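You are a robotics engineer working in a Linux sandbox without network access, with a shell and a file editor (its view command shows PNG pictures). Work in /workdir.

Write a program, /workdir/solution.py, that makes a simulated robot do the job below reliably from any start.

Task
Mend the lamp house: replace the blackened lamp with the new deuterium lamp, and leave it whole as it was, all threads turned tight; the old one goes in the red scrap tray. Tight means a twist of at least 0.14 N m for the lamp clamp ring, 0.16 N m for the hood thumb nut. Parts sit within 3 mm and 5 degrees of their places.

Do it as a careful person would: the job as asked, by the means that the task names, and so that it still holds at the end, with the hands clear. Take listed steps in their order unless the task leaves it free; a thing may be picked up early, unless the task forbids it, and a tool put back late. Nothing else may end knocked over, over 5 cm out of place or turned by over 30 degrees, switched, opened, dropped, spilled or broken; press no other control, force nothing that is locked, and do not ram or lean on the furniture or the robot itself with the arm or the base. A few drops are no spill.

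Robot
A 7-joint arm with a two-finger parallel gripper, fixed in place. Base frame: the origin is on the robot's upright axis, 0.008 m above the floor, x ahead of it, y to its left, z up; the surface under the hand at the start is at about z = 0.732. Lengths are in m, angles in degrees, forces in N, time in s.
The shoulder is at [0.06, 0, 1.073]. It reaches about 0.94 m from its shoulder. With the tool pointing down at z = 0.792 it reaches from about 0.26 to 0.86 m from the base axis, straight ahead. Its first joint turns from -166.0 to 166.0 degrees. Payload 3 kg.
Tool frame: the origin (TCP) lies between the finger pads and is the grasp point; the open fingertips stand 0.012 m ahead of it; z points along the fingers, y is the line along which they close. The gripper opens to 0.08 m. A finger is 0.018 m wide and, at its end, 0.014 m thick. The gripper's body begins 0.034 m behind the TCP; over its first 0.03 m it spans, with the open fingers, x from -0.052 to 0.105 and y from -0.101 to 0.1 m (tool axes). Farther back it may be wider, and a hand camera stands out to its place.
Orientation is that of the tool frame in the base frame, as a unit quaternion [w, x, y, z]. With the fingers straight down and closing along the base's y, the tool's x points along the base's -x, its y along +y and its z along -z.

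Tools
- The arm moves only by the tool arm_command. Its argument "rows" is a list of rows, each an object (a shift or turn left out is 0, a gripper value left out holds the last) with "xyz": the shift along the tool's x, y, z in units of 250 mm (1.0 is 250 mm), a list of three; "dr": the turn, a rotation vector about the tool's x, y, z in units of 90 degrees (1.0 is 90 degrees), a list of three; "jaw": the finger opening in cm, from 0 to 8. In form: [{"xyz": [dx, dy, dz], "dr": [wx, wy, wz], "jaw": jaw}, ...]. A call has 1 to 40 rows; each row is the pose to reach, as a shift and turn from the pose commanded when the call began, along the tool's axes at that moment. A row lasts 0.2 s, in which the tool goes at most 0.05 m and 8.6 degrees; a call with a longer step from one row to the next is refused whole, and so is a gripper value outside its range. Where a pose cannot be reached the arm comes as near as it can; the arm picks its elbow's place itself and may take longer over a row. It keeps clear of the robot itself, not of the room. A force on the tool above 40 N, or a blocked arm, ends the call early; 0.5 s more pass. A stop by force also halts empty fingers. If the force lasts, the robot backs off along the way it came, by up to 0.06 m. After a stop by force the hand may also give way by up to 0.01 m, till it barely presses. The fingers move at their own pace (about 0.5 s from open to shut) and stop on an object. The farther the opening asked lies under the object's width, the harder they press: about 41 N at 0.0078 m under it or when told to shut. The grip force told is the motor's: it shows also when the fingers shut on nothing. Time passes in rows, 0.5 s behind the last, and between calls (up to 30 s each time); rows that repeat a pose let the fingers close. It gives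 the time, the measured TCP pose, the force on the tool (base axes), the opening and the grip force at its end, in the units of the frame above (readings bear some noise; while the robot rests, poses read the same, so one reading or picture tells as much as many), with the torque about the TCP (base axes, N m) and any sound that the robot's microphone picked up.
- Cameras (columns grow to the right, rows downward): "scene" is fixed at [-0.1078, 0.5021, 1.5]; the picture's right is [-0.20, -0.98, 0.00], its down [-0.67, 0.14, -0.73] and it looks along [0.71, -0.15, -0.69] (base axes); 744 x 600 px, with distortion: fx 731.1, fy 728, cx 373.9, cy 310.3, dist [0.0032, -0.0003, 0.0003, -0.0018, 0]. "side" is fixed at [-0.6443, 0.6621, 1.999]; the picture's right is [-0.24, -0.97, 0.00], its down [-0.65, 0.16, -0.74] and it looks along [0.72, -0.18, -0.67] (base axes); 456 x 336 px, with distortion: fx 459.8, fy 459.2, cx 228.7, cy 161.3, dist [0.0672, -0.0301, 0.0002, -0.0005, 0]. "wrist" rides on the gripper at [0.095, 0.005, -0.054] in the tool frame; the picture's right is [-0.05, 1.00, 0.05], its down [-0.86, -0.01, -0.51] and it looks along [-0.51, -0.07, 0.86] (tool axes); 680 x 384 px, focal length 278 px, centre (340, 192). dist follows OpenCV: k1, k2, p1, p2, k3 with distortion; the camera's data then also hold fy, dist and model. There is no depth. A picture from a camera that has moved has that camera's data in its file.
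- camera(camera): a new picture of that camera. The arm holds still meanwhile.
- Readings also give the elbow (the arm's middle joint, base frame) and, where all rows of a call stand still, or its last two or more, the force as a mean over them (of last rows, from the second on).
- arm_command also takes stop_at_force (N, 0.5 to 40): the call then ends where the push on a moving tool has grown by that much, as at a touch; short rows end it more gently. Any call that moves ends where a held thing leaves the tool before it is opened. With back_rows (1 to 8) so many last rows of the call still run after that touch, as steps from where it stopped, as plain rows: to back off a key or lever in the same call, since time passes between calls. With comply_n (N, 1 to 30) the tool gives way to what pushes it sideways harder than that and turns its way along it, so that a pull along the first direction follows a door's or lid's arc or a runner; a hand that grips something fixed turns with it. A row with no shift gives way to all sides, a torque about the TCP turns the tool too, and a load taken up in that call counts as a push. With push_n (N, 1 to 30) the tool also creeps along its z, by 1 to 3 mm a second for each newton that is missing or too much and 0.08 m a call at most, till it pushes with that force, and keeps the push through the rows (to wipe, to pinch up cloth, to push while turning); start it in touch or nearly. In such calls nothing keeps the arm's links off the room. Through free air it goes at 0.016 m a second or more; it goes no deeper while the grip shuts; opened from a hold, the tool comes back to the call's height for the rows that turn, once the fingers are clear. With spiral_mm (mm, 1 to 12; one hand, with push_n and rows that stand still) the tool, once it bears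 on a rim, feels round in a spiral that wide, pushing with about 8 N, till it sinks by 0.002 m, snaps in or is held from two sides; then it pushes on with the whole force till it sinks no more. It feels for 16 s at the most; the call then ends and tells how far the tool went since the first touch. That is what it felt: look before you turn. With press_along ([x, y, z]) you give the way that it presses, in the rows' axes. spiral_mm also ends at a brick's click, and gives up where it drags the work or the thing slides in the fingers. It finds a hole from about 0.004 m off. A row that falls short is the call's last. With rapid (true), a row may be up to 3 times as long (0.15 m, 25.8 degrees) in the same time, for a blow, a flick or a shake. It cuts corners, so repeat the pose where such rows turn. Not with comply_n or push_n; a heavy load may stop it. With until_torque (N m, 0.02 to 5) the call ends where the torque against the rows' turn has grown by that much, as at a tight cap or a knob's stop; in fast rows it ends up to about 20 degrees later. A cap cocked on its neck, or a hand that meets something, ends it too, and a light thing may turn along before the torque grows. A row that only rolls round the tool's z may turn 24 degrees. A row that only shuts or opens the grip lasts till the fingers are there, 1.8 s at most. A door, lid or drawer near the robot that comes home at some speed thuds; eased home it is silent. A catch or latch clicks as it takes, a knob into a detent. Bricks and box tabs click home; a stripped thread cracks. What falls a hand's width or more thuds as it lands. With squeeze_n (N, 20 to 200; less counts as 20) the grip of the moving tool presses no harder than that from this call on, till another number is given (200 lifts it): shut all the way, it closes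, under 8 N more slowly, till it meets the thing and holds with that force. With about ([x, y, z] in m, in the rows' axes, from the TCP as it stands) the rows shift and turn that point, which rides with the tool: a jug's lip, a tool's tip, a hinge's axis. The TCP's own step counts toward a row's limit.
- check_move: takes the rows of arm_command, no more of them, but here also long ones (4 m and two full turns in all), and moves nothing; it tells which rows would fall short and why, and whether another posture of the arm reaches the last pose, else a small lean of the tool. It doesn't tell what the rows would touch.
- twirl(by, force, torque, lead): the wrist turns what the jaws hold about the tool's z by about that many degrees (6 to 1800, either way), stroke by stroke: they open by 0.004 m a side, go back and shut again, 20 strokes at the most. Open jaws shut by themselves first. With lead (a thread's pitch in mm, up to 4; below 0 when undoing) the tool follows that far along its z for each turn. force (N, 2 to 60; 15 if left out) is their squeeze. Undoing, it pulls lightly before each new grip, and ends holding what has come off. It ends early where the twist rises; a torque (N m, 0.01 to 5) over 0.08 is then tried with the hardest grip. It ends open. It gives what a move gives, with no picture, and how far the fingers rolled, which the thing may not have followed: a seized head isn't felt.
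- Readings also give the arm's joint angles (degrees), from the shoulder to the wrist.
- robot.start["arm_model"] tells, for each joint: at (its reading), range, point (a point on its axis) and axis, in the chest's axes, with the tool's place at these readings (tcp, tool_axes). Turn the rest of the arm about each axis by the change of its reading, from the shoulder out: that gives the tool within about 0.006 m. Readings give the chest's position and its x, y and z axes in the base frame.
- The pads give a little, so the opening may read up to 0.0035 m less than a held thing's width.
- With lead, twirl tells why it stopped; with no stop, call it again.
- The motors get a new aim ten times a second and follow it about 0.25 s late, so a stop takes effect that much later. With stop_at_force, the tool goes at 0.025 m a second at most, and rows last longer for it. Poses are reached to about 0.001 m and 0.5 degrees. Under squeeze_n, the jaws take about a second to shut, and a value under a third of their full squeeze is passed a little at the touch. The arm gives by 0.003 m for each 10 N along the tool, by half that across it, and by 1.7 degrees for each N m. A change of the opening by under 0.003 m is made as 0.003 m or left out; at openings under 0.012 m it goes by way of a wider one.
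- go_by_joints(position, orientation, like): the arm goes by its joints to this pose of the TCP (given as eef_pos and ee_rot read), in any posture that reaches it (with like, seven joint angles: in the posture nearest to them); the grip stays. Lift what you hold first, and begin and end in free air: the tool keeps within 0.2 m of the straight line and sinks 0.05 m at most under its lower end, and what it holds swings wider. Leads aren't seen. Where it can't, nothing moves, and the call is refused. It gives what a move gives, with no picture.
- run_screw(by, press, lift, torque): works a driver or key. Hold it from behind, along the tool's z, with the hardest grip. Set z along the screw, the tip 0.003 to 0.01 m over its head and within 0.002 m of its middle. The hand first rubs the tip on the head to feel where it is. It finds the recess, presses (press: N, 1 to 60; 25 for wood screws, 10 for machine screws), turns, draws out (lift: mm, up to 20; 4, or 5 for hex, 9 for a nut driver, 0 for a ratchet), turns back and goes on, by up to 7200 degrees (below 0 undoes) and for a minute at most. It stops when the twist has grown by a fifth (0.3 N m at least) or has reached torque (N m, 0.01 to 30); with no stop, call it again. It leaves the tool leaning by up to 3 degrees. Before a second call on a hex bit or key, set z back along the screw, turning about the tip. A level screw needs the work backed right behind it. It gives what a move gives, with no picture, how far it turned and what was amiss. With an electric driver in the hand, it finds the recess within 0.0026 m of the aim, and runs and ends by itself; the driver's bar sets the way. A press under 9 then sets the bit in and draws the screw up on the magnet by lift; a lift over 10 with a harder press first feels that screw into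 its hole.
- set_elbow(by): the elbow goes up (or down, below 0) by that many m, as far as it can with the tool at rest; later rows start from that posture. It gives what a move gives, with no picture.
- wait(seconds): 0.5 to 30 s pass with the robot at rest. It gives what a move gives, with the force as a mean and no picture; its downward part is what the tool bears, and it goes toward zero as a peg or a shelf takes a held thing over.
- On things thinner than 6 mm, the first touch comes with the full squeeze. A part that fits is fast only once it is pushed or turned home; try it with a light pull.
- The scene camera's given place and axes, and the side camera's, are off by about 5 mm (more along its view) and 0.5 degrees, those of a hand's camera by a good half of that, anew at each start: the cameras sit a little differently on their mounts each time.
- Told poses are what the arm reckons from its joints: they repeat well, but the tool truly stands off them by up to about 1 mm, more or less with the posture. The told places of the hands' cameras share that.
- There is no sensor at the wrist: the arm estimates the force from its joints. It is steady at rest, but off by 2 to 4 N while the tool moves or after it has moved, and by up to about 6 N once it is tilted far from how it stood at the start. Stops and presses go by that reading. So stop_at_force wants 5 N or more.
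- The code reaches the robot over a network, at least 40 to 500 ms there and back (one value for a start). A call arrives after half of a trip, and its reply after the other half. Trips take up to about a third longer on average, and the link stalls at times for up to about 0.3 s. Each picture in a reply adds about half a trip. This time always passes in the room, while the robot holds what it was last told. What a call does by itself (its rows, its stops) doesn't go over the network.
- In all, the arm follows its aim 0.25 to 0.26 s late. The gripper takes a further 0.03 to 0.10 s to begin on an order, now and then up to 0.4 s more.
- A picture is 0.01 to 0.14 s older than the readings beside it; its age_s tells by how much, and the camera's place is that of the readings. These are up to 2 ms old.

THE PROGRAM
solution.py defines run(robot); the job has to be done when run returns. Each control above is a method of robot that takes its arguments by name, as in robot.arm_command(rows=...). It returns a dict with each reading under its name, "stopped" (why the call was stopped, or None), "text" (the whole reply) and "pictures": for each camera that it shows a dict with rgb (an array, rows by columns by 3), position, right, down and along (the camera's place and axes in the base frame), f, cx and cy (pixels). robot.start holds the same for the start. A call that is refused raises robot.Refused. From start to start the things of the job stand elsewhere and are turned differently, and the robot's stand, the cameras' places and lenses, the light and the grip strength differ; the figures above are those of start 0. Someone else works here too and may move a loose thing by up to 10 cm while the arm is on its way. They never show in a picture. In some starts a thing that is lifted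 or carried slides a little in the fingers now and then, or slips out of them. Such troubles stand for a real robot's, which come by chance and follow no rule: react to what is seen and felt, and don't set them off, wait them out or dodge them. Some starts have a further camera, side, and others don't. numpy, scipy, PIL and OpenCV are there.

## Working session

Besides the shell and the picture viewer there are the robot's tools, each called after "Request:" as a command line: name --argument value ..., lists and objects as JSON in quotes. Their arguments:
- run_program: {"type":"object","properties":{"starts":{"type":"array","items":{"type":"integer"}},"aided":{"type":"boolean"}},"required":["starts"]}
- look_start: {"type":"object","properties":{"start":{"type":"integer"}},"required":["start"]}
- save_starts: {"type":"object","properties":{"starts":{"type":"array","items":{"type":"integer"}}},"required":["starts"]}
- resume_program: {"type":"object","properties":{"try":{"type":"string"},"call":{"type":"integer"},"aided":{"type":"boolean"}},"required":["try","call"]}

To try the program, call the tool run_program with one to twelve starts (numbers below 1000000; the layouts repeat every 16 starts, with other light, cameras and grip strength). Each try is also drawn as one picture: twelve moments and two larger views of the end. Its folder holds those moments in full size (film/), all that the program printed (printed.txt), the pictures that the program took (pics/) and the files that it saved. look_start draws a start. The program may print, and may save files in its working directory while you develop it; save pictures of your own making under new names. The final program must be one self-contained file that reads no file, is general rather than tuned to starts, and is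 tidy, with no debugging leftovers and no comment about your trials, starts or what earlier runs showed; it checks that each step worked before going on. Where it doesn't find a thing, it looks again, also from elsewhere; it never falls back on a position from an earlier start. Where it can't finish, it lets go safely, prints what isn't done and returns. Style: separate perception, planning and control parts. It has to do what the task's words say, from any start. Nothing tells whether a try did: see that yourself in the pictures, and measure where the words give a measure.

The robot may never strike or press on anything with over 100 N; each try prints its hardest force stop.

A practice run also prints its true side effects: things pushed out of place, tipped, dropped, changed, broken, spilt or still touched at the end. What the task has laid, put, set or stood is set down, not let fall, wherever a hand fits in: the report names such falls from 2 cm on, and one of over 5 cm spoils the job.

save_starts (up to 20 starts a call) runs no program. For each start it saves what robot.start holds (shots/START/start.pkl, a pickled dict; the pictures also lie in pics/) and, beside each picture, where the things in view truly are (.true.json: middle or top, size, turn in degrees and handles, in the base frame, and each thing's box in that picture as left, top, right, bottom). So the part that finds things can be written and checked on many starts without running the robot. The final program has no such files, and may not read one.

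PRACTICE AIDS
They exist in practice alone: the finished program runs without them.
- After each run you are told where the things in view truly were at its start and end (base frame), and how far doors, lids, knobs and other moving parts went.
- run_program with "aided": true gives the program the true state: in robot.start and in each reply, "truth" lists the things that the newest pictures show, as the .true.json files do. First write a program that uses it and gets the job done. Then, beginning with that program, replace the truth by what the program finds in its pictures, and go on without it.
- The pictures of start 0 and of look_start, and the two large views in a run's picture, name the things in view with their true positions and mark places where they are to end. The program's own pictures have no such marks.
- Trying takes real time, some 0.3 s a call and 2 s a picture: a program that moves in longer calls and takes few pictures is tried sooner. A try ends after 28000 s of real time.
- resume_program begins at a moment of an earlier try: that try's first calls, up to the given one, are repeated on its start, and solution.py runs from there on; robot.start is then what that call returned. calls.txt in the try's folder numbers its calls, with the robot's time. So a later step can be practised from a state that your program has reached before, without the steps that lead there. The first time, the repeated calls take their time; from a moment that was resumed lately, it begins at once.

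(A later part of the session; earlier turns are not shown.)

```bash
cd /workdir && wc -l dev/p*.py dev/debug.py && cat dev/p0_head.py dev/p1_shapes.py
```

```text
  358 dev/p0_head.py
   79 dev/p1_shapes.py
  248 dev/p2_percept.py
  358 dev/p3_search.py
  262 dev/p4_plan.py
  215 dev/p5_control.py
  336 dev/p6_job.py
   93 dev/debug.py
 1949 total
"""Replace the blackened lamp of the lamp house with the new one.

The house is taken apart (thumb nuts, hood, heat shield, clamp ring), the lamps
are changed, and it is put together again in the order of its leaflet.

  perception  fits edge models of the parts to the pictures
  planning    chooses grasps, parking places and paths that are clear
  control     turns poses into rows for the arm, and works the threads
  job         the steps, each of them checked before the next

Lengths are in m and angles in degrees.
"""
import copy
import itertools
from collections import Counter, namedtuple
from functools import cached_property, lru_cache, partial

import cv2
import numpy as np
from scipy.spatial.transform import Rotation


class Mishap(Exception):
    """A step went wrong in a way that another attempt may mend, up to `times` times."""

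    times = 4


class Slip(Mishap):
    """The part that was held has left the fingers."""

    times = 15

    def __init__(self, part):
        super().__init__(f"the {part.name} slipped out of the fingers")
        self.part = part


class Moved(Mishap):
    """The lamp house has to be found anew."""


# =============================================================================
# Geometry
# =============================================================================

UP = np.array([0.0, 0.0, 1.0])


def turn(axis, degrees):
    return Rotation.from_euler(axis, degrees, degrees=True).as_matrix()


def from_rotvec(degrees):
    return Rotation.from_rotvec(degrees, degrees=True).as_matrix()


def to_rotvec(matrix):
    return Rotation.from_matrix(matrix).as_rotvec(degrees=True)


def wrap(angle, period=360.0):
    return (angle + period / 2) % period - period / 2


def heading(vector):
    return float(np.degrees(np.arctan2(vector[1], vector[0])))


def length(vector):
    return float(np.linalg.norm(vector))


def unit(vector):
    return vector / length(vector)


def at_height(point, z):
    return np.array([point[0], point[1], z])


def angle_between(a, b):
    return float(np.degrees(np.arccos(np.clip(a @ b, -1, 1))))


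def swing(a, b):
    """The shortest turn that takes direction a to direction b."""
    return Rotation.align_vectors([b], [a])[0].as_matrix()


class Pose:
    """A rigid placement: the origin p and the axes, as the columns of R."""

    def __init__(self, p=(0.0, 0.0, 0.0), R=np.eye(3)):
        self.p = np.array(p, float)
        self.R = np.array(R, float)

    def __matmul__(self, other):
        return Pose(self.p + self.R @ other.p, self.R @ other.R)

    def inverse(self):
        return Pose(-self.R.T @ self.p, self.R.T)

    def apply(self, points):
        return np.asarray(points) @ self.R.T + self.p

    def local(self, points):
        return (np.asarray(points) - self.p) @ self.R

    def shifted(self, by):
        return Pose(self.p + by, self.R)

    @property
    def yaw(self):
        return heading(self.R[:, 0])

    @property
    def tilt(self):
        return angle_between(self.R[:, 2], UP)


def turn_between(a, b):
    return length(to_rotvec(a.R.T @ b.R))


def is_near(a, b, distance, angle):
    return length(a.p - b.p) < distance and turn_between(a, b) < angle


def part_way(start, goal, share):
    return Pose(start.p + share * (goal.p - start.p), start.R @ from_rotvec(share * to_rotvec(start.R.T @ goal.R)))


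def spread(low, high, spacing):
    """The middles of equal pieces of an interval, about `spacing` apart."""
    n = max(1, int(round((high - low) / spacing)))
    return low + (np.arange(n) + 0.5) * (high - low) / n


def circle(centre, a, b, spacing):
    """Points and tangents of the circle that the radius vectors a and b span."""
    t = spread(0, 2 * np.pi, min(spacing / length(a), 0.4))[:, None]
    return centre + np.cos(t) * a + np.sin(t) * b, (np.cos(t) * b - np.sin(t) * a) / length(a)


def slab(start, way, low, high):
    """The stretch of the lines start + t * way that lies between two planes."""
    way = np.where(np.abs(way) < 1e-9, 1e-9, way)
    a, b = (low - start) / way, (high - start) / way
    return np.minimum(a, b), np.maximum(a, b)


class Box:
    """A block round the z axis. `weight` tells how far its edges are trusted."""

    def __init__(self, half_x, half_y, z0, z1, weight=1.0, x=0.0, y=0.0, opaque=True):
        self.centre = np.array([x, y, (z0 + z1) / 2])
        self.half = np.array([half_x, half_y, (z1 - z0) / 2])
        self.weight, self.opaque = weight, opaque

    def edges(self, eye, spacing):
        for axis in range(3):
            along = np.eye(3)[axis]
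            t = spread(-self.half[axis], self.half[axis], spacing)[:, None]
            for signs in itertools.product((-1, 1), repeat=2):
                yield self.centre + np.insert(signs, axis, 0) * self.half + t * along, along + 0 * t

    def blocks(self, points, eye, grow):
        near, far = slab(points - self.centre, eye - points, -self.half - grow, self.half + grow)
        return np.maximum(near.max(1), 0) < np.minimum(far.min(1), 1)

    def distance(self, points):
        d = np.abs(points - self.centre) - self.half
        return np.linalg.norm(np.maximum(d, 0), axis=1) + np.minimum(d.max(1), 0)

    def surface(self, spacing):
        ticks = [np.linspace(-h, h, int(2 * h / spacing) + 2) for h in self.half]
        faces = [np.stack(np.meshgrid(*[t[[0, -1]] if i == axis else t for i, t in enumerate(ticks)]), -1)
                 for axis in range(3)]
        return self.centre + np.vstack([face.reshape(-1, 3) for face in faces])


class Cylinder:
    """An upright cylinder. With `dome`, its top is rounded over that height."""

    def __init__(self, radius, z0, z1, weight=1.0, x=0.0, dome=0.0, opaque=True):
        self.radius, self.z0, self.z1, self.dome = radius, z0, z1, dome
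        self.foot = np.array([x, 0.0, 0.0])
        self.weight, self.opaque = weight, opaque

    def edges(self, eye, spacing):
        r, shoulder = self.radius, self.z1 - self.dome
        for z in (self.z0,) if self.dome else (self.z0, self.z1):
            yield circle(self.foot + z * UP, np.array([r, 0, 0]), np.array([0, r, 0]), spacing)
        sight = eye - self.foot
        opening = np.arccos(min(1.0, r / max(length(sight[:2]), 1e-6)))
        z = spread(self.z0, shoulder, spacing)[:, None]
        if opening > 0:
            for angle in np.arctan2(sight[1], sight[0]) + np.array([-opening, opening]):
                yield self.foot + r * np.array([np.cos(angle), np.sin(angle), 0]) + z * UP, UP + 0 * z
        if self.dome:
            squash = np.array([1.0, 1.0, self.dome / r])
            sight = (sight - shoulder * UP) / squash
            share = min(0.9, r * r / (sight @ sight))
            a, b = np.linalg.svd(sight[None])[2][1:] * r * np.sqrt(1 - share)
            points, tangents = circle(sight * share, a, b, spacing)
            upper = points[:, 2] > 0
            yield self.foot + shoulder * UP + points[upper] * squash, tangents[upper] * squash

    def blocks(self, points, eye, grow):
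        start, way = points - self.foot, eye - points
        a = np.sum(way[:, :2] ** 2, 1) + 1e-12
        b = np.sum(start[:, :2] * way[:, :2], 1)
        root = np.sqrt(np.maximum(b * b - a * (np.sum(start[:, :2] ** 2, 1) - (self.radius + grow) ** 2), 0))
        near, far = slab(start[:, 2], way[:, 2], self.z0 - grow, self.z1 - self.dome + grow)
        return np.maximum(np.maximum(near, (-b - root) / a), 0) < np.minimum(np.minimum(far, (root - b) / a), 1)

    def distance(self, points):
        d = np.stack([np.linalg.norm((points - self.foot)[:, :2], axis=1) - self.radius,
                      np.maximum(self.z0 - points[:, 2], points[:, 2] - self.z1)], 1)
        return np.linalg.norm(np.maximum(d, 0), axis=1) + np.minimum(d.max(1), 0)

    def surface(self, spacing):
        shoulder = self.z1 - self.dome
        rings = [(self.radius, z) for z in np.linspace(self.z0, shoulder, int((shoulder - self.z0) / spacing) + 2)]
        rings += [(r, shoulder + self.dome * np.sqrt(1 - (r / self.radius) ** 2))
                  for r in spread(0, self.radius, spacing)]
        return np.vstack([circle(self.foot + z * UP, np.array([r, 0, 0]), np.array([0, r, 0]), spacing)[0]
                          for r, z in rings])


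class Hole:
    """The rim of a hole in a face that looks along `normal`."""

    def __init__(self, radius, centre, normal=UP, weight=1.0):
        self.centre, self.normal, self.weight = np.array(centre, float), np.array(normal, float), weight
        self.span = np.linalg.svd(self.normal[None])[2][1:] * radius

    def edges(self, eye, spacing):
        sight = eye - self.centre
        if sight @ self.normal > 0.25 * length(sight):
            yield circle(self.centre, *self.span, spacing)


class Shape:
    """The solids and holes of a thing at its nominal size, z up from its foot.

    It looks the same after a turn by `period` about z (0: after any turn).
    `rests` are the turns into the other postures in which it can lie, and
    `colour` is its hue, the spread of that, and its least saturation.
    """

    def __init__(self, solids, holes=(), period=0, rests=(), colour=None, spacing=0.003, grain=0.005):
        self.solids, self.holes, self.spacing = list(solids), list(holes), spacing
        self.period, self.rests, self.colour = period, list(rests), colour
        self.cloud = np.vstack([solid.surface(grain) for solid in solids])
        self.bounds = self.cloud.min(0), self.cloud.max(0)
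        self.height = self.cloud[:, 2].max()
        self.radius = np.linalg.norm(self.cloud[:, :2], axis=1).max()
        self.boxy = isinstance(solids[0], Box)

    def edges(self, eye):
        pieces = [(points, tangents, np.full(len(points), part.weight))
                  for part in self.solids + self.holes if part.weight
                  for points, tangents in part.edges(eye, self.spacing)]
        return [np.concatenate(column) for column in zip(*pieces)]

    def blocks(self, points, eye, grow):
        hidden = np.zeros(len(points), bool)
        for solid in self.solids:
            if solid.opaque or grow > 0:
                hidden |= solid.blocks(points, eye, grow)
        return hidden

    def distance(self, points):
        return np.min([solid.distance(points) for solid in self.solids], axis=0)


class Thing:
    """A shape at a place in the room."""

    def __init__(self, name, shape, pose, scale=1.0):
        self.name, self.shape, self.pose, self.scale = name, shape, pose, scale

    def at(self, pose):
        other = copy.copy(self)
        other.pose = pose
        return other

    def resting(self, R, place):
        """Turned to R, with its middle over `place` and its lowest point at that height."""
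        turned = self.at(Pose(R=R))
        return self.at(Pose(place - at_height(turned.middle, turned.bottom), R))

    def postures(self, place, step=15):
        """All the ways in which it can stand or lie there."""
        turns = [turn("z", yaw) for yaw in np.arange(0, self.shape.period or 1, step)]
        turns += [turn("z", yaw) @ R for R in self.shape.rests
                  for yaw in np.arange(0, 360 if abs(R[2, 2]) < 0.99 else self.shape.period or 1, step)]
        return [self.resting(R, place) for R in turns]

    def settled(self, level):
        """In the nearest posture in which it can rest on a surface at this height."""
        axis = self.pose.R[:, 2]
        if self.shape.boxy:
            ups = [self.pose.R @ R[2] * side for R in self.shape.rests for side in (-1, 1)] + [axis]
        else:
            aside = unit(np.cross(np.cross(axis, UP + 1e-6), axis))
            ups = [axis * R[2, 2] + aside * length(R[2, :2]) for R in self.shape.rests] + [axis]
        upright = swing(max(ups, key=lambda line: line[2]), UP)
        return self.resting(upright @ self.pose.R, at_height(self.middle, level))

    def turned_like(self, other):
        """Of the poses that look the same, the one that is nearest to the other's."""
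        poses = [self.pose @ Pose(R=turn("z", yaw)) for yaw in range(0, 360, self.shape.period or 360)]
        return self.at(max(poses, key=lambda pose: np.trace(pose.R.T @ other.pose.R)))

    def nominal(self, points):
        return self.pose.local(points) / self.scale

    @property
    def height(self):
        return self.shape.height * self.scale

    @property
    def radius(self):
        return self.shape.radius * self.scale

    @property
    def middle(self):
        return self.pose.apply(UP * self.height / 2)

    @property
    def cloud(self):
        return self.pose.apply(self.shape.cloud * self.scale)

    @property
    def bottom(self):
        return self.cloud[:, 2].min()

    @property
    def top(self):
        return self.cloud[:, 2].max()

    def blocks(self, points, eye, grow):
        return self.shape.blocks(self.nominal(points), self.nominal(eye), grow)

    def distance(self, points):
        return self.shape.distance(self.nominal(points)) * self.scale

    def outline(self, eye):
        """Points, tangents and weights of the edges that it does not hide itself."""
        eye = self.nominal(eye)
        points, tangents, weights = self.shape.edges(eye)
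        seen = ~self.shape.blocks(points, eye, -0.0002)
        return self.pose.apply(points[seen] * self.scale), tangents[seen] @ self.pose.R.T, weights[seen]


# =============================================================================
# The things and the hand, at their nominal sizes
# =============================================================================

STUD_X, STUD_TOP = 0.0524, 0.1153
BASE_TOP, PLATE_TOP, SOCKET_TOP, HOOD_TOP = 0.0248, 0.0309, 0.0465, 0.1096
TRAY_FLOOR = 0.004
LEAFLET_LEAN = 30
TABLE_ABOUT = 0.74
SURFACES = {"base": PLATE_TOP, "hood": HOOD_TOP - BASE_TOP, "tray": TRAY_FLOOR, "holder": 0.017}

ON_SIDE, UPSIDE_DOWN = turn("y", 90), turn("y", 180)

BASE = Shape([Box(0.0831, 0.050, 0, BASE_TOP, weight=0.4), Box(0.0624, 0.0315, BASE_TOP, PLATE_TOP),
              Cylinder(0.0238, PLATE_TOP, 0.0359), Cylinder(0.0176, 0.0359, SOCKET_TOP),
              *[Cylinder(0.0028, PLATE_TOP, STUD_TOP, x=x) for x in (-STUD_X, STUD_X)]],
             [Hole(0.0124, (0, 0, SOCKET_TOP))], period=180)
HOOD = Shape([Box(0.0679, 0.0368, 0, 0.0848), Box(0.0148, 0.0083, 0.0848, 0.105, weight=0.5)],
             [Hole(0.0039, (x, 0, 0.0848)) for x in (-STUD_X, STUD_X)], period=180, rests=[turn("x", 90), ON_SIDE])
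NUT = Shape([Cylinder(0.0069, 0, 0.0045), Cylinder(0.0117, 0.0045, 0.0166)],
            [Hole(0.003, (0, 0, 0.0166)), Hole(0.003, (0, 0, 0.0001), -UP)], rests=[ON_SIDE, UPSIDE_DOWN], spacing=0.0015)
SHIELD = Shape([Cylinder(0.0275, 0, 0.0703)],
               [Hole(0.0075, (0, 0, 0.0703)), Hole(0.0255, (0, 0, 0), -UP),
                *[Hole(0.0056, turn("z", a) @ (0.0272, 0, 0.0433), turn("z", a)[:, 0]) for a in (0, 90, 180, 270)]],
               period=90, rests=[ON_SIDE, UPSIDE_DOWN])
RING = Shape([Cylinder(0.0224, 0, 0.0185)], [Hole(0.0144, (0, 0, 0.0185)), Hole(0.0185, (0, 0, 0), -UP)],
             rests=[ON_SIDE, UPSIDE_DOWN], colour=(42, 25, 0.3), spacing=0.002)
NEW_LAMP, OLD_LAMP = (Shape([Cylinder(0.0102, 0, 0.012), Cylinder(0.0169, 0.012, 0.015),
                             Cylinder(0.0135, 0.015, 0.0634, dome=0.009, opaque=dark)],
                            rests=[turn("y", 95)], spacing=0.002) for dark in (False, True))
BULB = Shape([Cylinder(0.009, 0.028, 0.056)])
CLOSED_HOUSE = Shape([Box(0.0831, 0.050, 0, BASE_TOP), Box(0.0679, 0.0368, BASE_TOP, HOOD_TOP),
                      Box(0.0148, 0.0083, HOOD_TOP, 0.130, weight=0.5),
                      *[Cylinder(0.0117, HOOD_TOP, 0.127, weight=0.5, x=x) for x in (-STUD_X, STUD_X)]], period=180)
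LEAFLET = Shape([Box(0.227, 0.001, 0, 0.329)], spacing=0.008, grain=0.012)
HOLDER = Shape([Box(0.034, 0.034, 0, 0.023)], [Hole(0.011, (0, 0, 0.023))], period=90, colour=(210, 30, 0.48))
TRAY = Shape([Box(0.057, 0.042, 0, TRAY_FLOOR, weight=0.2),
              *[Box(0.058, 0.001, TRAY_FLOOR, 0.029, y=y) for y in (-0.046, 0.046)],
              *[Box(0.001, 0.043, TRAY_FLOOR, 0.029, x=x) for x in (-0.061, 0.061)]], period=180, colour=(0, 22, 0.5))

# How each part is handled: where its foot sits in the house, how far above its
# foot it is gripped and how hard, from what lean it settles when it is let go,
# and its thread: the pitch, the height where it begins, and the twist of "tight".
Part = namedtuple("Part", "shape seat grip squeeze settles thread", defaults=[None])
Thread = namedtuple("Thread", "pitch top tight")
PARTS = {
    "left nut": Part(NUT, (-STUD_X, 0, HOOD_TOP), 0.015, 42, 25, Thread(0.001, STUD_TOP, 0.16)),
    "right nut": Part(NUT, (STUD_X, 0, HOOD_TOP), 0.015, 42, 25, Thread(0.001, STUD_TOP, 0.16)),
    "hood": Part(HOOD, (0, 0, BASE_TOP), 0.099, 42, 12),
    "heat shield": Part(SHIELD, (0, 0, PLATE_TOP), 0.060, 30, 15),
    "clamp ring": Part(RING, (0, 0, 0.0415), 0.0215, 32, 25, Thread(0.0015, 0.0457, 0.14)),
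    "old lamp": Part(OLD_LAMP, (0, 0, 0.0354), 0.046, 20, 6),
    "new lamp": Part(NEW_LAMP, (0, 0, 0.0354), 0.046, 20, 6),
}
LONGEST_THREAD = 0.011

SHOULDER = np.array([0.06, 0.0, 1.073])


@lru_cache(maxsize=None)
def hand_shape(gap_mm):
    """The gripper with its camera and the wrist behind it, in the tool frame."""
    inner = gap_mm / 2000
    fingers = [Box(half_x, thick / 2, z0, z1, y=side * (inner + thick / 2)) for side in (-1, 1)
               for half_x, thick, z0, z1 in ((0.009, 0.015, -0.008, 0.012), (0.011, 0.028, -0.034, -0.008))]
    return Shape([*fingers, Box(0.019, 0.101, -0.055, -0.034), Box(0.032, 0.104, -0.105, -0.055),
                  Box(0.013, 0.018, -0.09, -0.045, x=-0.04), Box(0.021, 0.03, -0.085, -0.04, x=0.089),
                  Box(0.04, 0.015, -0.13, -0.07, x=0.06), Cylinder(0.05, -0.30, -0.105)], grain=0.03)


def hand_at(tool, gap):
    return Thing("hand", hand_shape(round(gap * 1000)), tool)


def fingers_at(tool, gap):
    """The part of the hand that its own camera sees."""
    return Thing("hand", Shape(hand_at(tool, gap).shape.solids[:4], grain=0.03), tool)
```

```bash
cd /workdir && cat dev/p4_plan.py
```

```text
# =============================================================================
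# Planning
# =============================================================================

DOWN = np.diag([-1.0, 1.0, -1.0])
SPINS = (-98, 210)
ARM_LENGTH, WRIST_OFFSET, TOOL_LENGTH = 0.7194, 0.088, 0.207
KNUCKLE = Shape([Cylinder(0.065, -0.06, 0.06)], grain=0.05)
MARGINS = {"base": 0.0025, "leaflet": 0.015, "holder": 0.005, "tray": 0.003, "old lamp": 0.0015, "new lamp": 0.0015}
FREE = 0.015


def azimuth(point):
    return heading(point - SHOULDER)


def tool_pose(point, spin, tilt=0.0):
    """The tool pointing down: spun against the way from the shoulder, and tilted about its closing line."""
    return Pose(point, turn("z", azimuth(point) + spin) @ DOWN @ turn("y", tilt))


def spin_for(point, closing):
    """The spin at which the fingers close along this direction."""
    return wrap(heading(closing) - 90 - azimuth(point) - np.mean(SPINS)) + np.mean(SPINS)


def spin_of(tool):
    return spin_for(tool.p, tool.R[:, 1])


def tilt_of(tool):
    return heading((-tool.R[2, 2], tool.R[2, 0]))


def lean_of(held):
    """The tilt of the tool at which the held thing is upright."""
    return heading((-held.pose.R[2, 2], held.pose.R[0, 2]))


def to_polar(tool):
    return np.array([azimuth(tool.p), outreach(tool.p), tool.p[2], spin_of(tool), tilt_of(tool)])


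def from_polar(bearing, out, z, spin, tilt):
    return tool_pose(at_height(SHOULDER + turn("z", bearing)[:, 0] * out, z), spin, tilt)


def knuckle(tool):
    """Where the wrist's middle joint lies, beside the tool's axis."""
    wrist = tool.p - TOOL_LENGTH * tool.R[:, 2]
    inward = -turn("z", azimuth(tool.p))[:, 0]
    aside = inward - (inward @ tool.R[:, 2]) * tool.R[:, 2]
    return wrist + WRIST_OFFSET * aside / length(aside)


def slack(tool):
    """How much farther the arm could stretch."""
    if not SPINS[0] <= spin_of(tool) <= SPINS[1] or outreach(tool.p) < 0.24:
        return -1.0
    return ARM_LENGTH - length(knuckle(tool) - SHOULDER)


def way_out(tool):
    """The direction in which an empty hand leaves a grasp: between upward and backward."""
    return (UP - tool.R[:, 2]) / length(UP - tool.R[:, 2])


def width_of(thing, tool):
    """The thing's width between the finger pads."""
    points = tool.local(thing.cloud)
    beside = np.maximum(np.abs(points[:, 0]) - 0.009, np.abs(points[:, 2]) - 0.01)
    return np.ptp(points[beside < max(0, beside.min() + 0.002), 1])


def gripped(thing, tool):
    """The thing in the tool frame, once the pads have squared it and drawn it to their middle."""
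    pose = tool.inverse() @ thing.pose
    line = max(pose.R.T, key=lambda axis: abs(axis[1])) if thing.shape is HOOD else pose.R[:, 2]
    pose = Pose(R=swing(line, line * ((0, 1, 0) if abs(line[1]) > 0.7 else (1, 0, 1)))) @ pose
    pivot = pose.apply(UP * np.clip(pose.local(np.zeros(3))[2], 0, thing.height))
    return thing.at(pose.shifted((0, -pivot[1], 0)))


def opening_for(thing, tool):
    return min(0.08, width_of(thing, tool) + 0.014)


class Planner:
    """Chooses poses and paths at which the hand and its load are clear of what is known."""

    def __init__(self, sight, arm):
        self.sight, self.arm = sight, arm

    def clearance(self, tool, gap, held=None):
        bodies = [hand_at(tool, gap), Thing("knuckle", KNUCKLE, Pose(knuckle(tool)))]
        if held:
            bodies.append(held.at(tool @ held.pose))
        free = min(body.bottom for body in bodies) - self.sight.level - 0.002
        for thing in self.sight.things.values():
            cloud = thing.cloud
            for body in bodies:
                low, high = body.shape.bounds
                local = body.nominal(cloud)
                near = cloud[np.all((local > low - 0.04) & (local < high + 0.04), axis=1)]
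                if len(near):
                    free = min(free, body.distance(near).min() - MARGINS.get(thing.name, 0.001))
        return free

    def lifted(self, tool, gap, most):
        """The pose raised just enough to be clear, or None."""
        rise = 0.0
        while rise <= most:
            free = self.clearance(tool.shifted(rise * UP), gap)
            if free >= 0:
                return tool.shifted(rise * UP)
            rise += 0.0002 - free
        return None

    def hover(self, tool, gap, held=None, least=0.02):
        """The nearest pose over this one from which the hand can travel."""
        way = UP if held else way_out(tool)
        for rise in np.arange(least, 0.35, 0.005):
            if self.clearance(tool.shifted(rise * way), gap, held) >= FREE:
                break
        return tool.shifted(rise * way)

    def route(self, goal, gap):
        """A path round the arm's axis that is drawn taut over whatever is in the way."""
        start, end = to_polar(self.arm.aim), to_polar(goal)
        change = np.abs(end - start)
        steps = int(max(length((goal.p - self.arm.aim.p)[:2]) / 0.02, (change[0] + change[3] + change[4]) / 8)) + 1
        stations = np.linspace(start, end, steps + 1)
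        for station in stations[1:-1]:
            while (short := FREE - self.clearance(from_polar(*station), gap, self.arm.held)) > 0:
                station[2] += short + 0.008
        for i, j in itertools.combinations(range(steps + 1), 2):
            stations[i:j + 1, 2] = np.maximum(stations[i:j + 1, 2], np.linspace(stations[i, 2], stations[j, 2], j - i + 1))
        return [from_polar(*station) for station in stations[1:-1]] + [goal]

    def effort(self, tool):
        """How unwelcome a pose is, in degrees of tilt."""
        return (abs(tilt_of(tool)) + 0.02 * abs(spin_of(tool) - spin_of(self.arm.aim))
                + 3000 * max(0, 0.012 - slack(tool)))

    # Taking

    def grasps(self, thing):
        """The tool poses that take the part, those nearest to its axis first."""
        part, axis = PARTS[thing.name], thing.pose.R[:, 2]
        grip = part.grip if axis[2] > 0.9 else min(part.grip, part.shape.height - 0.006)
        point = thing.pose.apply(UP * thing.scale * (part.shape.height - grip if axis[2] < -0.9 else grip))
        if part.shape is HOOD:
            closings = [next(line for line in thing.pose.R.T[1::-1] if abs(line[2]) < 0.75)]
        elif abs(axis[2]) > 0.95:
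            closings = [turn("z", self.sight.things["base"].pose.yaw + yaw)[:, 0] for yaw in range(0, 180, 15)]
        else:
            closings = [np.cross(UP, axis)]
        tools = [tool_pose(point, spin_for(point, side * closing), tilt)
                 for closing in closings for side in (-1, 1) for tilt in range(-30, 61, 5)]
        tools = [tool for tool in tools if slack(tool) > -0.004]
        tools.sort(key=lambda tool: 2 * angle_between(-tool.R[:, 2], axis) + self.effort(tool))
        for _, alike in itertools.groupby(tools, key=lambda tool: round(tilt_of(tool))):
            rated = []
            for tool in alike:
                gap = opening_for(thing, tool)
                if tool := self.lifted(tool, gap, 0.006):
                    rated.append((self.effort(tool) - 500 * self.elbow_room(tool, gap, thing), tool))
            yield from (tool for _, tool in sorted(rated, key=lambda pair: pair[0]))

    def elbow_room(self, tool, gap, thing):
        """How far the hand stays from the thing's neighbours, up to 2 cm."""
        hand = hand_at(tool, gap)
        cloud = np.vstack([other.cloud for other in self.sight.things.values() if other.name != thing.name])
        cloud = cloud[(cloud[:, 2] > hand.bottom) & (np.linalg.norm(cloud - tool.p, axis=1) < 0.17)]
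        return hand.distance(cloud).min(initial=0.02)

    def grasp(self, thing, target=None):
        """A grasp with which the part can be put at the target, else the best there is, else None."""
        first = None
        for tool in self.grasps(thing):
            first = first or tool
            held = thing.at(tool.inverse() @ thing.pose)
            if target is None or self.placing(held, target):
                return tool
            if not self.fits_leaning(held):
                break
        return first

    # Putting

    @staticmethod
    def fits_leaning(held):
        return held.name.endswith("lamp") or abs(lean_of(held)) < 8

    def can_put(self, tool, held):
        return slack(tool) > 0.003 and self.clearance(tool, opening_for(held, Pose())) >= 0

    def placing(self, held, target):
        """The tool pose that brings the held part to the target or to a pose that looks the same, or None."""
        if not self.fits_leaning(held):
            return None
        options = []
        for yaw in range(0, 360, held.shape.period or 10):
            tool = target @ Pose(R=turn("z", yaw)) @ held.pose.inverse()
            if self.can_put(tool, held):
                room = self.elbow_room(tool, opening_for(held, Pose()), held)
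                turned = 50 if held.shape.period and yaw else 0
                wound = -0.03 * spin_of(tool) if PARTS[held.name].thread else 0
                options.append((self.effort(tool) - 500 * room + turned + wound, tool))
        return min(options, key=lambda pair: pair[0], default=(0, None))[1]

    def spots(self, held):
        """Free places on the table, the handiest first."""
        table = self.sight.table
        clouds = [(thing.cloud[::5, :2], thing.top - self.sight.level) for thing in self.sight.things.values()]
        rated = []
        for spot in table[::3]:
            if 0.38 < outreach(spot) < 0.70:
                inland = np.sum(np.linalg.norm(table - spot, axis=1) < 0.13) / (np.pi * 6.5 ** 2)
                room = [(np.linalg.norm(cloud - spot[:2], axis=1).min() - held.radius, top) for cloud, top in clouds]
                if inland > 0.75 and min(room)[0] > 0.035:
                    crowding = sum(max(0, (0.11 if top > 0.04 else 0.08) - free) for free, top in room)
                    rated.append((length((spot - self.arm.pose.p)[:2]) + 4 * crowding + max(0, 0.97 - inland), spot))
        return [spot for _, spot in sorted(rated, key=lambda pair: pair[0])]

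    def parking(self, held):
        """The tool pose that sets the held part on the table: upright if it can, else on its side."""
        lean, settles = lean_of(held), PARTS[held.name].settles
        spins = np.arange(-90, SPINS[1], 15)
        for spot, rest, off in itertools.product(self.spots(held)[:12:3], (0, 90, 180), np.linspace(0, settles, 6)):
            tilt = lean - np.sign(lean) * (rest + off)
            liked = spin_of(self.arm.aim) if rest == 0 else 180 if lean < 0 else 0
            for spin in sorted(spins, key=lambda spin: abs(spin - liked)) if abs(tilt) < 62 else ():
                tool = held.resting(tool_pose(spot, spin, tilt).R @ held.pose.R, spot).pose @ held.pose.inverse()
                if slack(tool) > 0.02 and self.can_put(tool, held):
                    return tool
        return None

    # Threads and looks

    def sweep(self, point, gap, spin):
        """The range of spins round this one through which the hand can turn over the point."""
        def end(step):
            reached = spin
            while SPINS[0] <= reached + step <= SPINS[1] and self.clearance(tool_pose(point, reached + step), gap) >= 0:
                reached += step
            return reached
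        return end(-2), end(2)

    def viewpoint(self, point, height, spin):
        """A pose from which the hand camera looks at the point."""
        tool = from_polar(azimuth(point), np.clip(outreach(point), 0.36, 0.76), self.sight.level + height, spin, 0)
        return self.hover(tool, 0.08, self.arm.held, least=0)

    def lookouts(self, near):
        """Poses that overlook the table, beginning over this point."""
        yield self.viewpoint(near, 0.25, 90)
        for bearing, out, spin in ((0, 0.45, 0), (25, 0.7, 180), (-25, 0.7, 180), (-45, 0.5, 90), (45, 0.5, 90)):
            bearing = np.clip(azimuth(near) + bearing, -40, 120)
            yield self.viewpoint(SHOULDER + turn("z", bearing)[:, 0] * out, 0.33, spin)
```

```bash
cd /workdir && cat dev/p5_control.py
```

```text
# =============================================================================
# Control
# =============================================================================

RESOLUTION = 0.0001
TOUCH, PULL = 6, 14
SNUG = 0.3


def between(start, goal, step, angle=8.0):
    """Poses on the straight way to the goal, no farther apart than the step and the angle."""
    n = int(max(length(goal.p - start.p) / step, turn_between(start, goal) / angle)) + 1
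    return [part_way(start, goal, i / n) for i in range(1, n + 1)]


class Arm:
    """The arm and its gripper: `pose` as measured, `aim` as commanded, and the part `held`, in the tool frame."""

    def __init__(self, robot):
        self.robot = robot
        self.held = None
        self.read(robot.start)
        self.aim = self.pose

    def read(self, reply):
        self.pose = Pose(reply["eef_pos"], Rotation.from_quat(np.roll(reply["ee_rot"], -1)).as_matrix())
        self.gap, self.twist, self.joints = reply["finger_gap"], reply["moment"][2], reply["joint angles"]
        self.stopped = reply.get("stopped") or ""

    @property
    def load(self):
        return self.held.at(self.pose @ self.held.pose)

    @property
    def spin_range(self):
        """The spins that the last joint allows in this posture."""
        low, high = self.robot.start["arm_model"]["range"][6]
        return spin_of(self.pose) + self.joints[6] - np.array([high - 5, low + 5])

    def send(self, steps, **options):
        """Go through these tool poses; a number among them is an opening for the fingers."""
        rows, goal, spin, gap = [], self.aim, np.zeros(3), self.gap
        for step in steps:
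            if isinstance(step, Pose):
                goal = Pose(self.aim.p + np.round((step.p - self.aim.p) / RESOLUTION) * RESOLUTION, step.R)
                short = to_rotvec(self.aim.R.T @ step.R)
                spin = min(short, short * (1 - 360 / max(length(short), 1e-6)), key=lambda way: length(way - spin))
            rows.append({"xyz": list(self.aim.local(goal.p) / 0.25), "dr": list(spin / 90)})
            if not isinstance(step, Pose):
                rows[-1]["jaw"] = 100 * step
        self.read(self.robot.arm_command(rows=rows, **options))
        arrived = not self.stopped and is_near(self.pose, goal, 0.007, 3)
        self.aim = goal if arrived else self.aim_at_stop(goal, spin) if "row's line" in self.stopped else self.pose
        if self.held and (self.gap < gap - 0.005 or "held thing left" in self.stopped):
            part, self.held = self.load, None
            raise Slip(part)
        if not arrived and "asked" not in self.stopped:
            raise Mishap("the arm was stopped" if self.stopped else "the arm fell short of its pose")

    def aim_at_stop(self, goal, spin):
        """The pose on the way to the goal that is as far along as the tool got."""
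        shift, axis = goal.p - self.aim.p, spin / (length(spin) + 1e-6)
        return Pose(self.aim.p + shift * (shift @ (self.pose.p - self.aim.p)) / (shift @ shift + 1e-12),
                    self.aim.R @ from_rotvec(axis * (axis @ to_rotvec(self.aim.R.T @ self.pose.R))))

    def raise_elbow(self):
        """Bring the elbow back up where it has swung aside."""
        if abs(self.joints[2]) > 25:
            self.read(self.robot.set_elbow(by=0.3))

    def follow(self, path):
        """Travel through free air."""
        step, angle = (0.03, 8) if self.held else (0.045, 18)
        fine = [pose for a, b in zip([self.aim, *path], path) for pose in between(a, b, step / 4, angle / 4)]
        poses = [self.aim]
        for pose, following in zip(fine, fine[1:]):
            if not is_near(poses[-1], following, step, angle):
                poses.append(pose)
        poses = poses[1:] + [path[-1]] * 2
        for first in range(0, len(poses), 40):
            self.send(poses[first:first + 40], rapid=not self.held)
        self.raise_elbow()
        self.aim = part_way(self.aim, self.pose, 0.15 if length(self.pose.p - self.aim.p) < 0.0015 else 0.7)

    def ease(self, goal, step=0.004, force=TOUCH, expected=None):
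        """Go there gently, and tell whether something is in the way. An unexpected touch is tried twice."""
        for _ in range(6):
            before = self.pose.p
            poses = between(self.aim, goal, step, 2)
            self.send(poses[:40], stop_at_force=force)
            if not self.stopped and len(poses) <= 40:
                return False
            if self.stopped and (length(self.pose.p - before) < 0.001
                                 or expected and length(self.pose.p - expected.p) < 0.002):
                break
        return True

    def land(self, goal, depth=0.012):
        """Lower the tool until it bears on something; how far over the goal that was."""
        if self.aim.p[2] - goal.p[2] < 0.012 or not self.ease(goal.shifted(0.006 * UP), 0.003):
            self.ease(goal.shifted(-depth * UP), 0.0015, expected=goal)
        return self.pose.p[2] - goal.p[2]

    def move(self, goal):
        self.send([*between(self.aim, goal, 0.01), goal])

    def shift(self, by):
        self.move(self.aim.shifted(by))

    def open(self, gap):
        self.held = None
        self.send([gap])

    def shut(self, squeeze):
        self.send([0.0, self.aim], squeeze_n=squeeze)


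class Strokes:
    """Turns the part between the fingers on its upright thread, stroke by stroke, within the hand's leeway."""

    def __init__(self, arm, part, leeway):
        self.arm, self.name, self.thread, self.width = arm, part.name, PARTS[part.name].thread, arm.gap
        self.lowest, self.low, self.high = leeway.height, *np.clip(leeway.spins, *arm.spin_range)
        self.foot = at_height(arm.aim.p, part.pose.p[2])
        self.grip = PARTS[part.name].grip * part.scale

    def climb(self, degrees):
        return degrees / 360 * self.thread.pitch

    def pose(self, spin, turned=0.0):
        """The tool at this spin, at the height that the thread has when it is turned on by so much."""
        return tool_pose(at_height(self.foot, max(self.lowest, self.foot[2] + self.climb(turned) + self.grip)), spin)

    def arc(self, end, step, follow=False):
        """Poses from this spin to another. With `follow`, they climb with the thread."""
        start = spin_of(self.arm.aim)
        spins = np.linspace(start, end, int(abs(end - start) / step) + 2)[1:]
        return [self.pose(spin, (spin - start) * follow) for spin in spins]

    def centre(self):
        """Make sure of the grip, and follow the axis to which it draws the hand."""
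        arm, closing = self.arm, self.arm.aim.R[:, 1]
        if abs(arm.gap - self.width) > 0.004:
            raise Mishap(f"the fingers have lost the {self.name} on its thread")
        self.foot += 0.5 * ((arm.pose.p - arm.aim.p) @ closing) * closing

    def regrip(self, spin):
        way = self.arc(spin, 23)
        self.arm.send([self.pose(spin_of(self.arm.aim)), self.width + STROKE_PLAY, *way, way[-1], 0.0], rapid=True)
        self.centre()

    def turn_to(self, spin, step, **options):
        """Turn the part; by how much that was."""
        start = spin_of(self.arm.aim)
        self.arm.send(self.arc(spin, step, follow=True), rapid=step > 8, **options)
        turned = spin_of(self.arm.aim) - start
        self.foot[2] += self.climb(turned)
        if abs(turned) > 20:
            self.centre()
        return abs(turned)

    def comes_off(self):
        """Pull lightly, and tell whether the part came along."""
        before = self.arm.pose.p[2]
        self.arm.move(Pose(at_height(self.arm.aim.p, before + 0.004), self.arm.aim.R))
        return self.arm.pose.p[2] - before > 0.0022

    def undo(self):
        """Turn the part until it comes off; the height of its foot then."""
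        for _ in range(int(LONGEST_THREAD / self.climb(self.high - self.low))):
            self.regrip(self.low)
            self.turn_to(self.high, 23)
            below = self.arm.aim.p[2] - self.foot[2]
            if self.comes_off():
                self.centre()
                return self.arm.pose.p[2] - below
        raise Mishap(f"the {self.name} does not come undone")

    def catches(self):
        """Give the part its first turns, pressed lightly on the thread; whether that then holds it."""
        self.grip = self.arm.aim.p[2] - self.foot[2] - 0.0007
        for stroke in range(1 + int(180 / (self.high - self.low))):
            if stroke:
                self.regrip(self.high)
            self.turn_to(self.low, 12)
            if not self.comes_off():
                return True
        self.arm.send([pose.shifted(0.004 * UP) for pose in self.arc(self.high, 23)], rapid=True)
        return False

    def tighten(self):
        """Run the part down until the twist shows that it is tight; the height of its foot then."""
        top, steps, idle, firm = self.foot[2], 0, [], 0
        while self.foot[2] > top - LONGEST_THREAD:
            spin = spin_of(self.arm.aim)
            if spin < self.low + 3 or not idle:
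                self.regrip(self.high)
                idle.append(self.arm.twist)
            elif steps:
                self.turn_to(spin - 3, 4)
                steps -= 1
                if self.arm.twist - np.median(idle) > self.thread.tight + 0.11:
                    steps, firm = 14, firm + 1
                    if firm == 3:
                        return self.foot[2]
            else:
                self.turn_to(self.low, 8, until_torque=SNUG)
                if self.arm.stopped or self.arm.twist - np.median(idle) > SNUG:
                    steps = 14
                else:
                    idle.append(self.arm.twist)
                    firm = 0
        raise Mishap(f"the {self.name} does not come tight")
```

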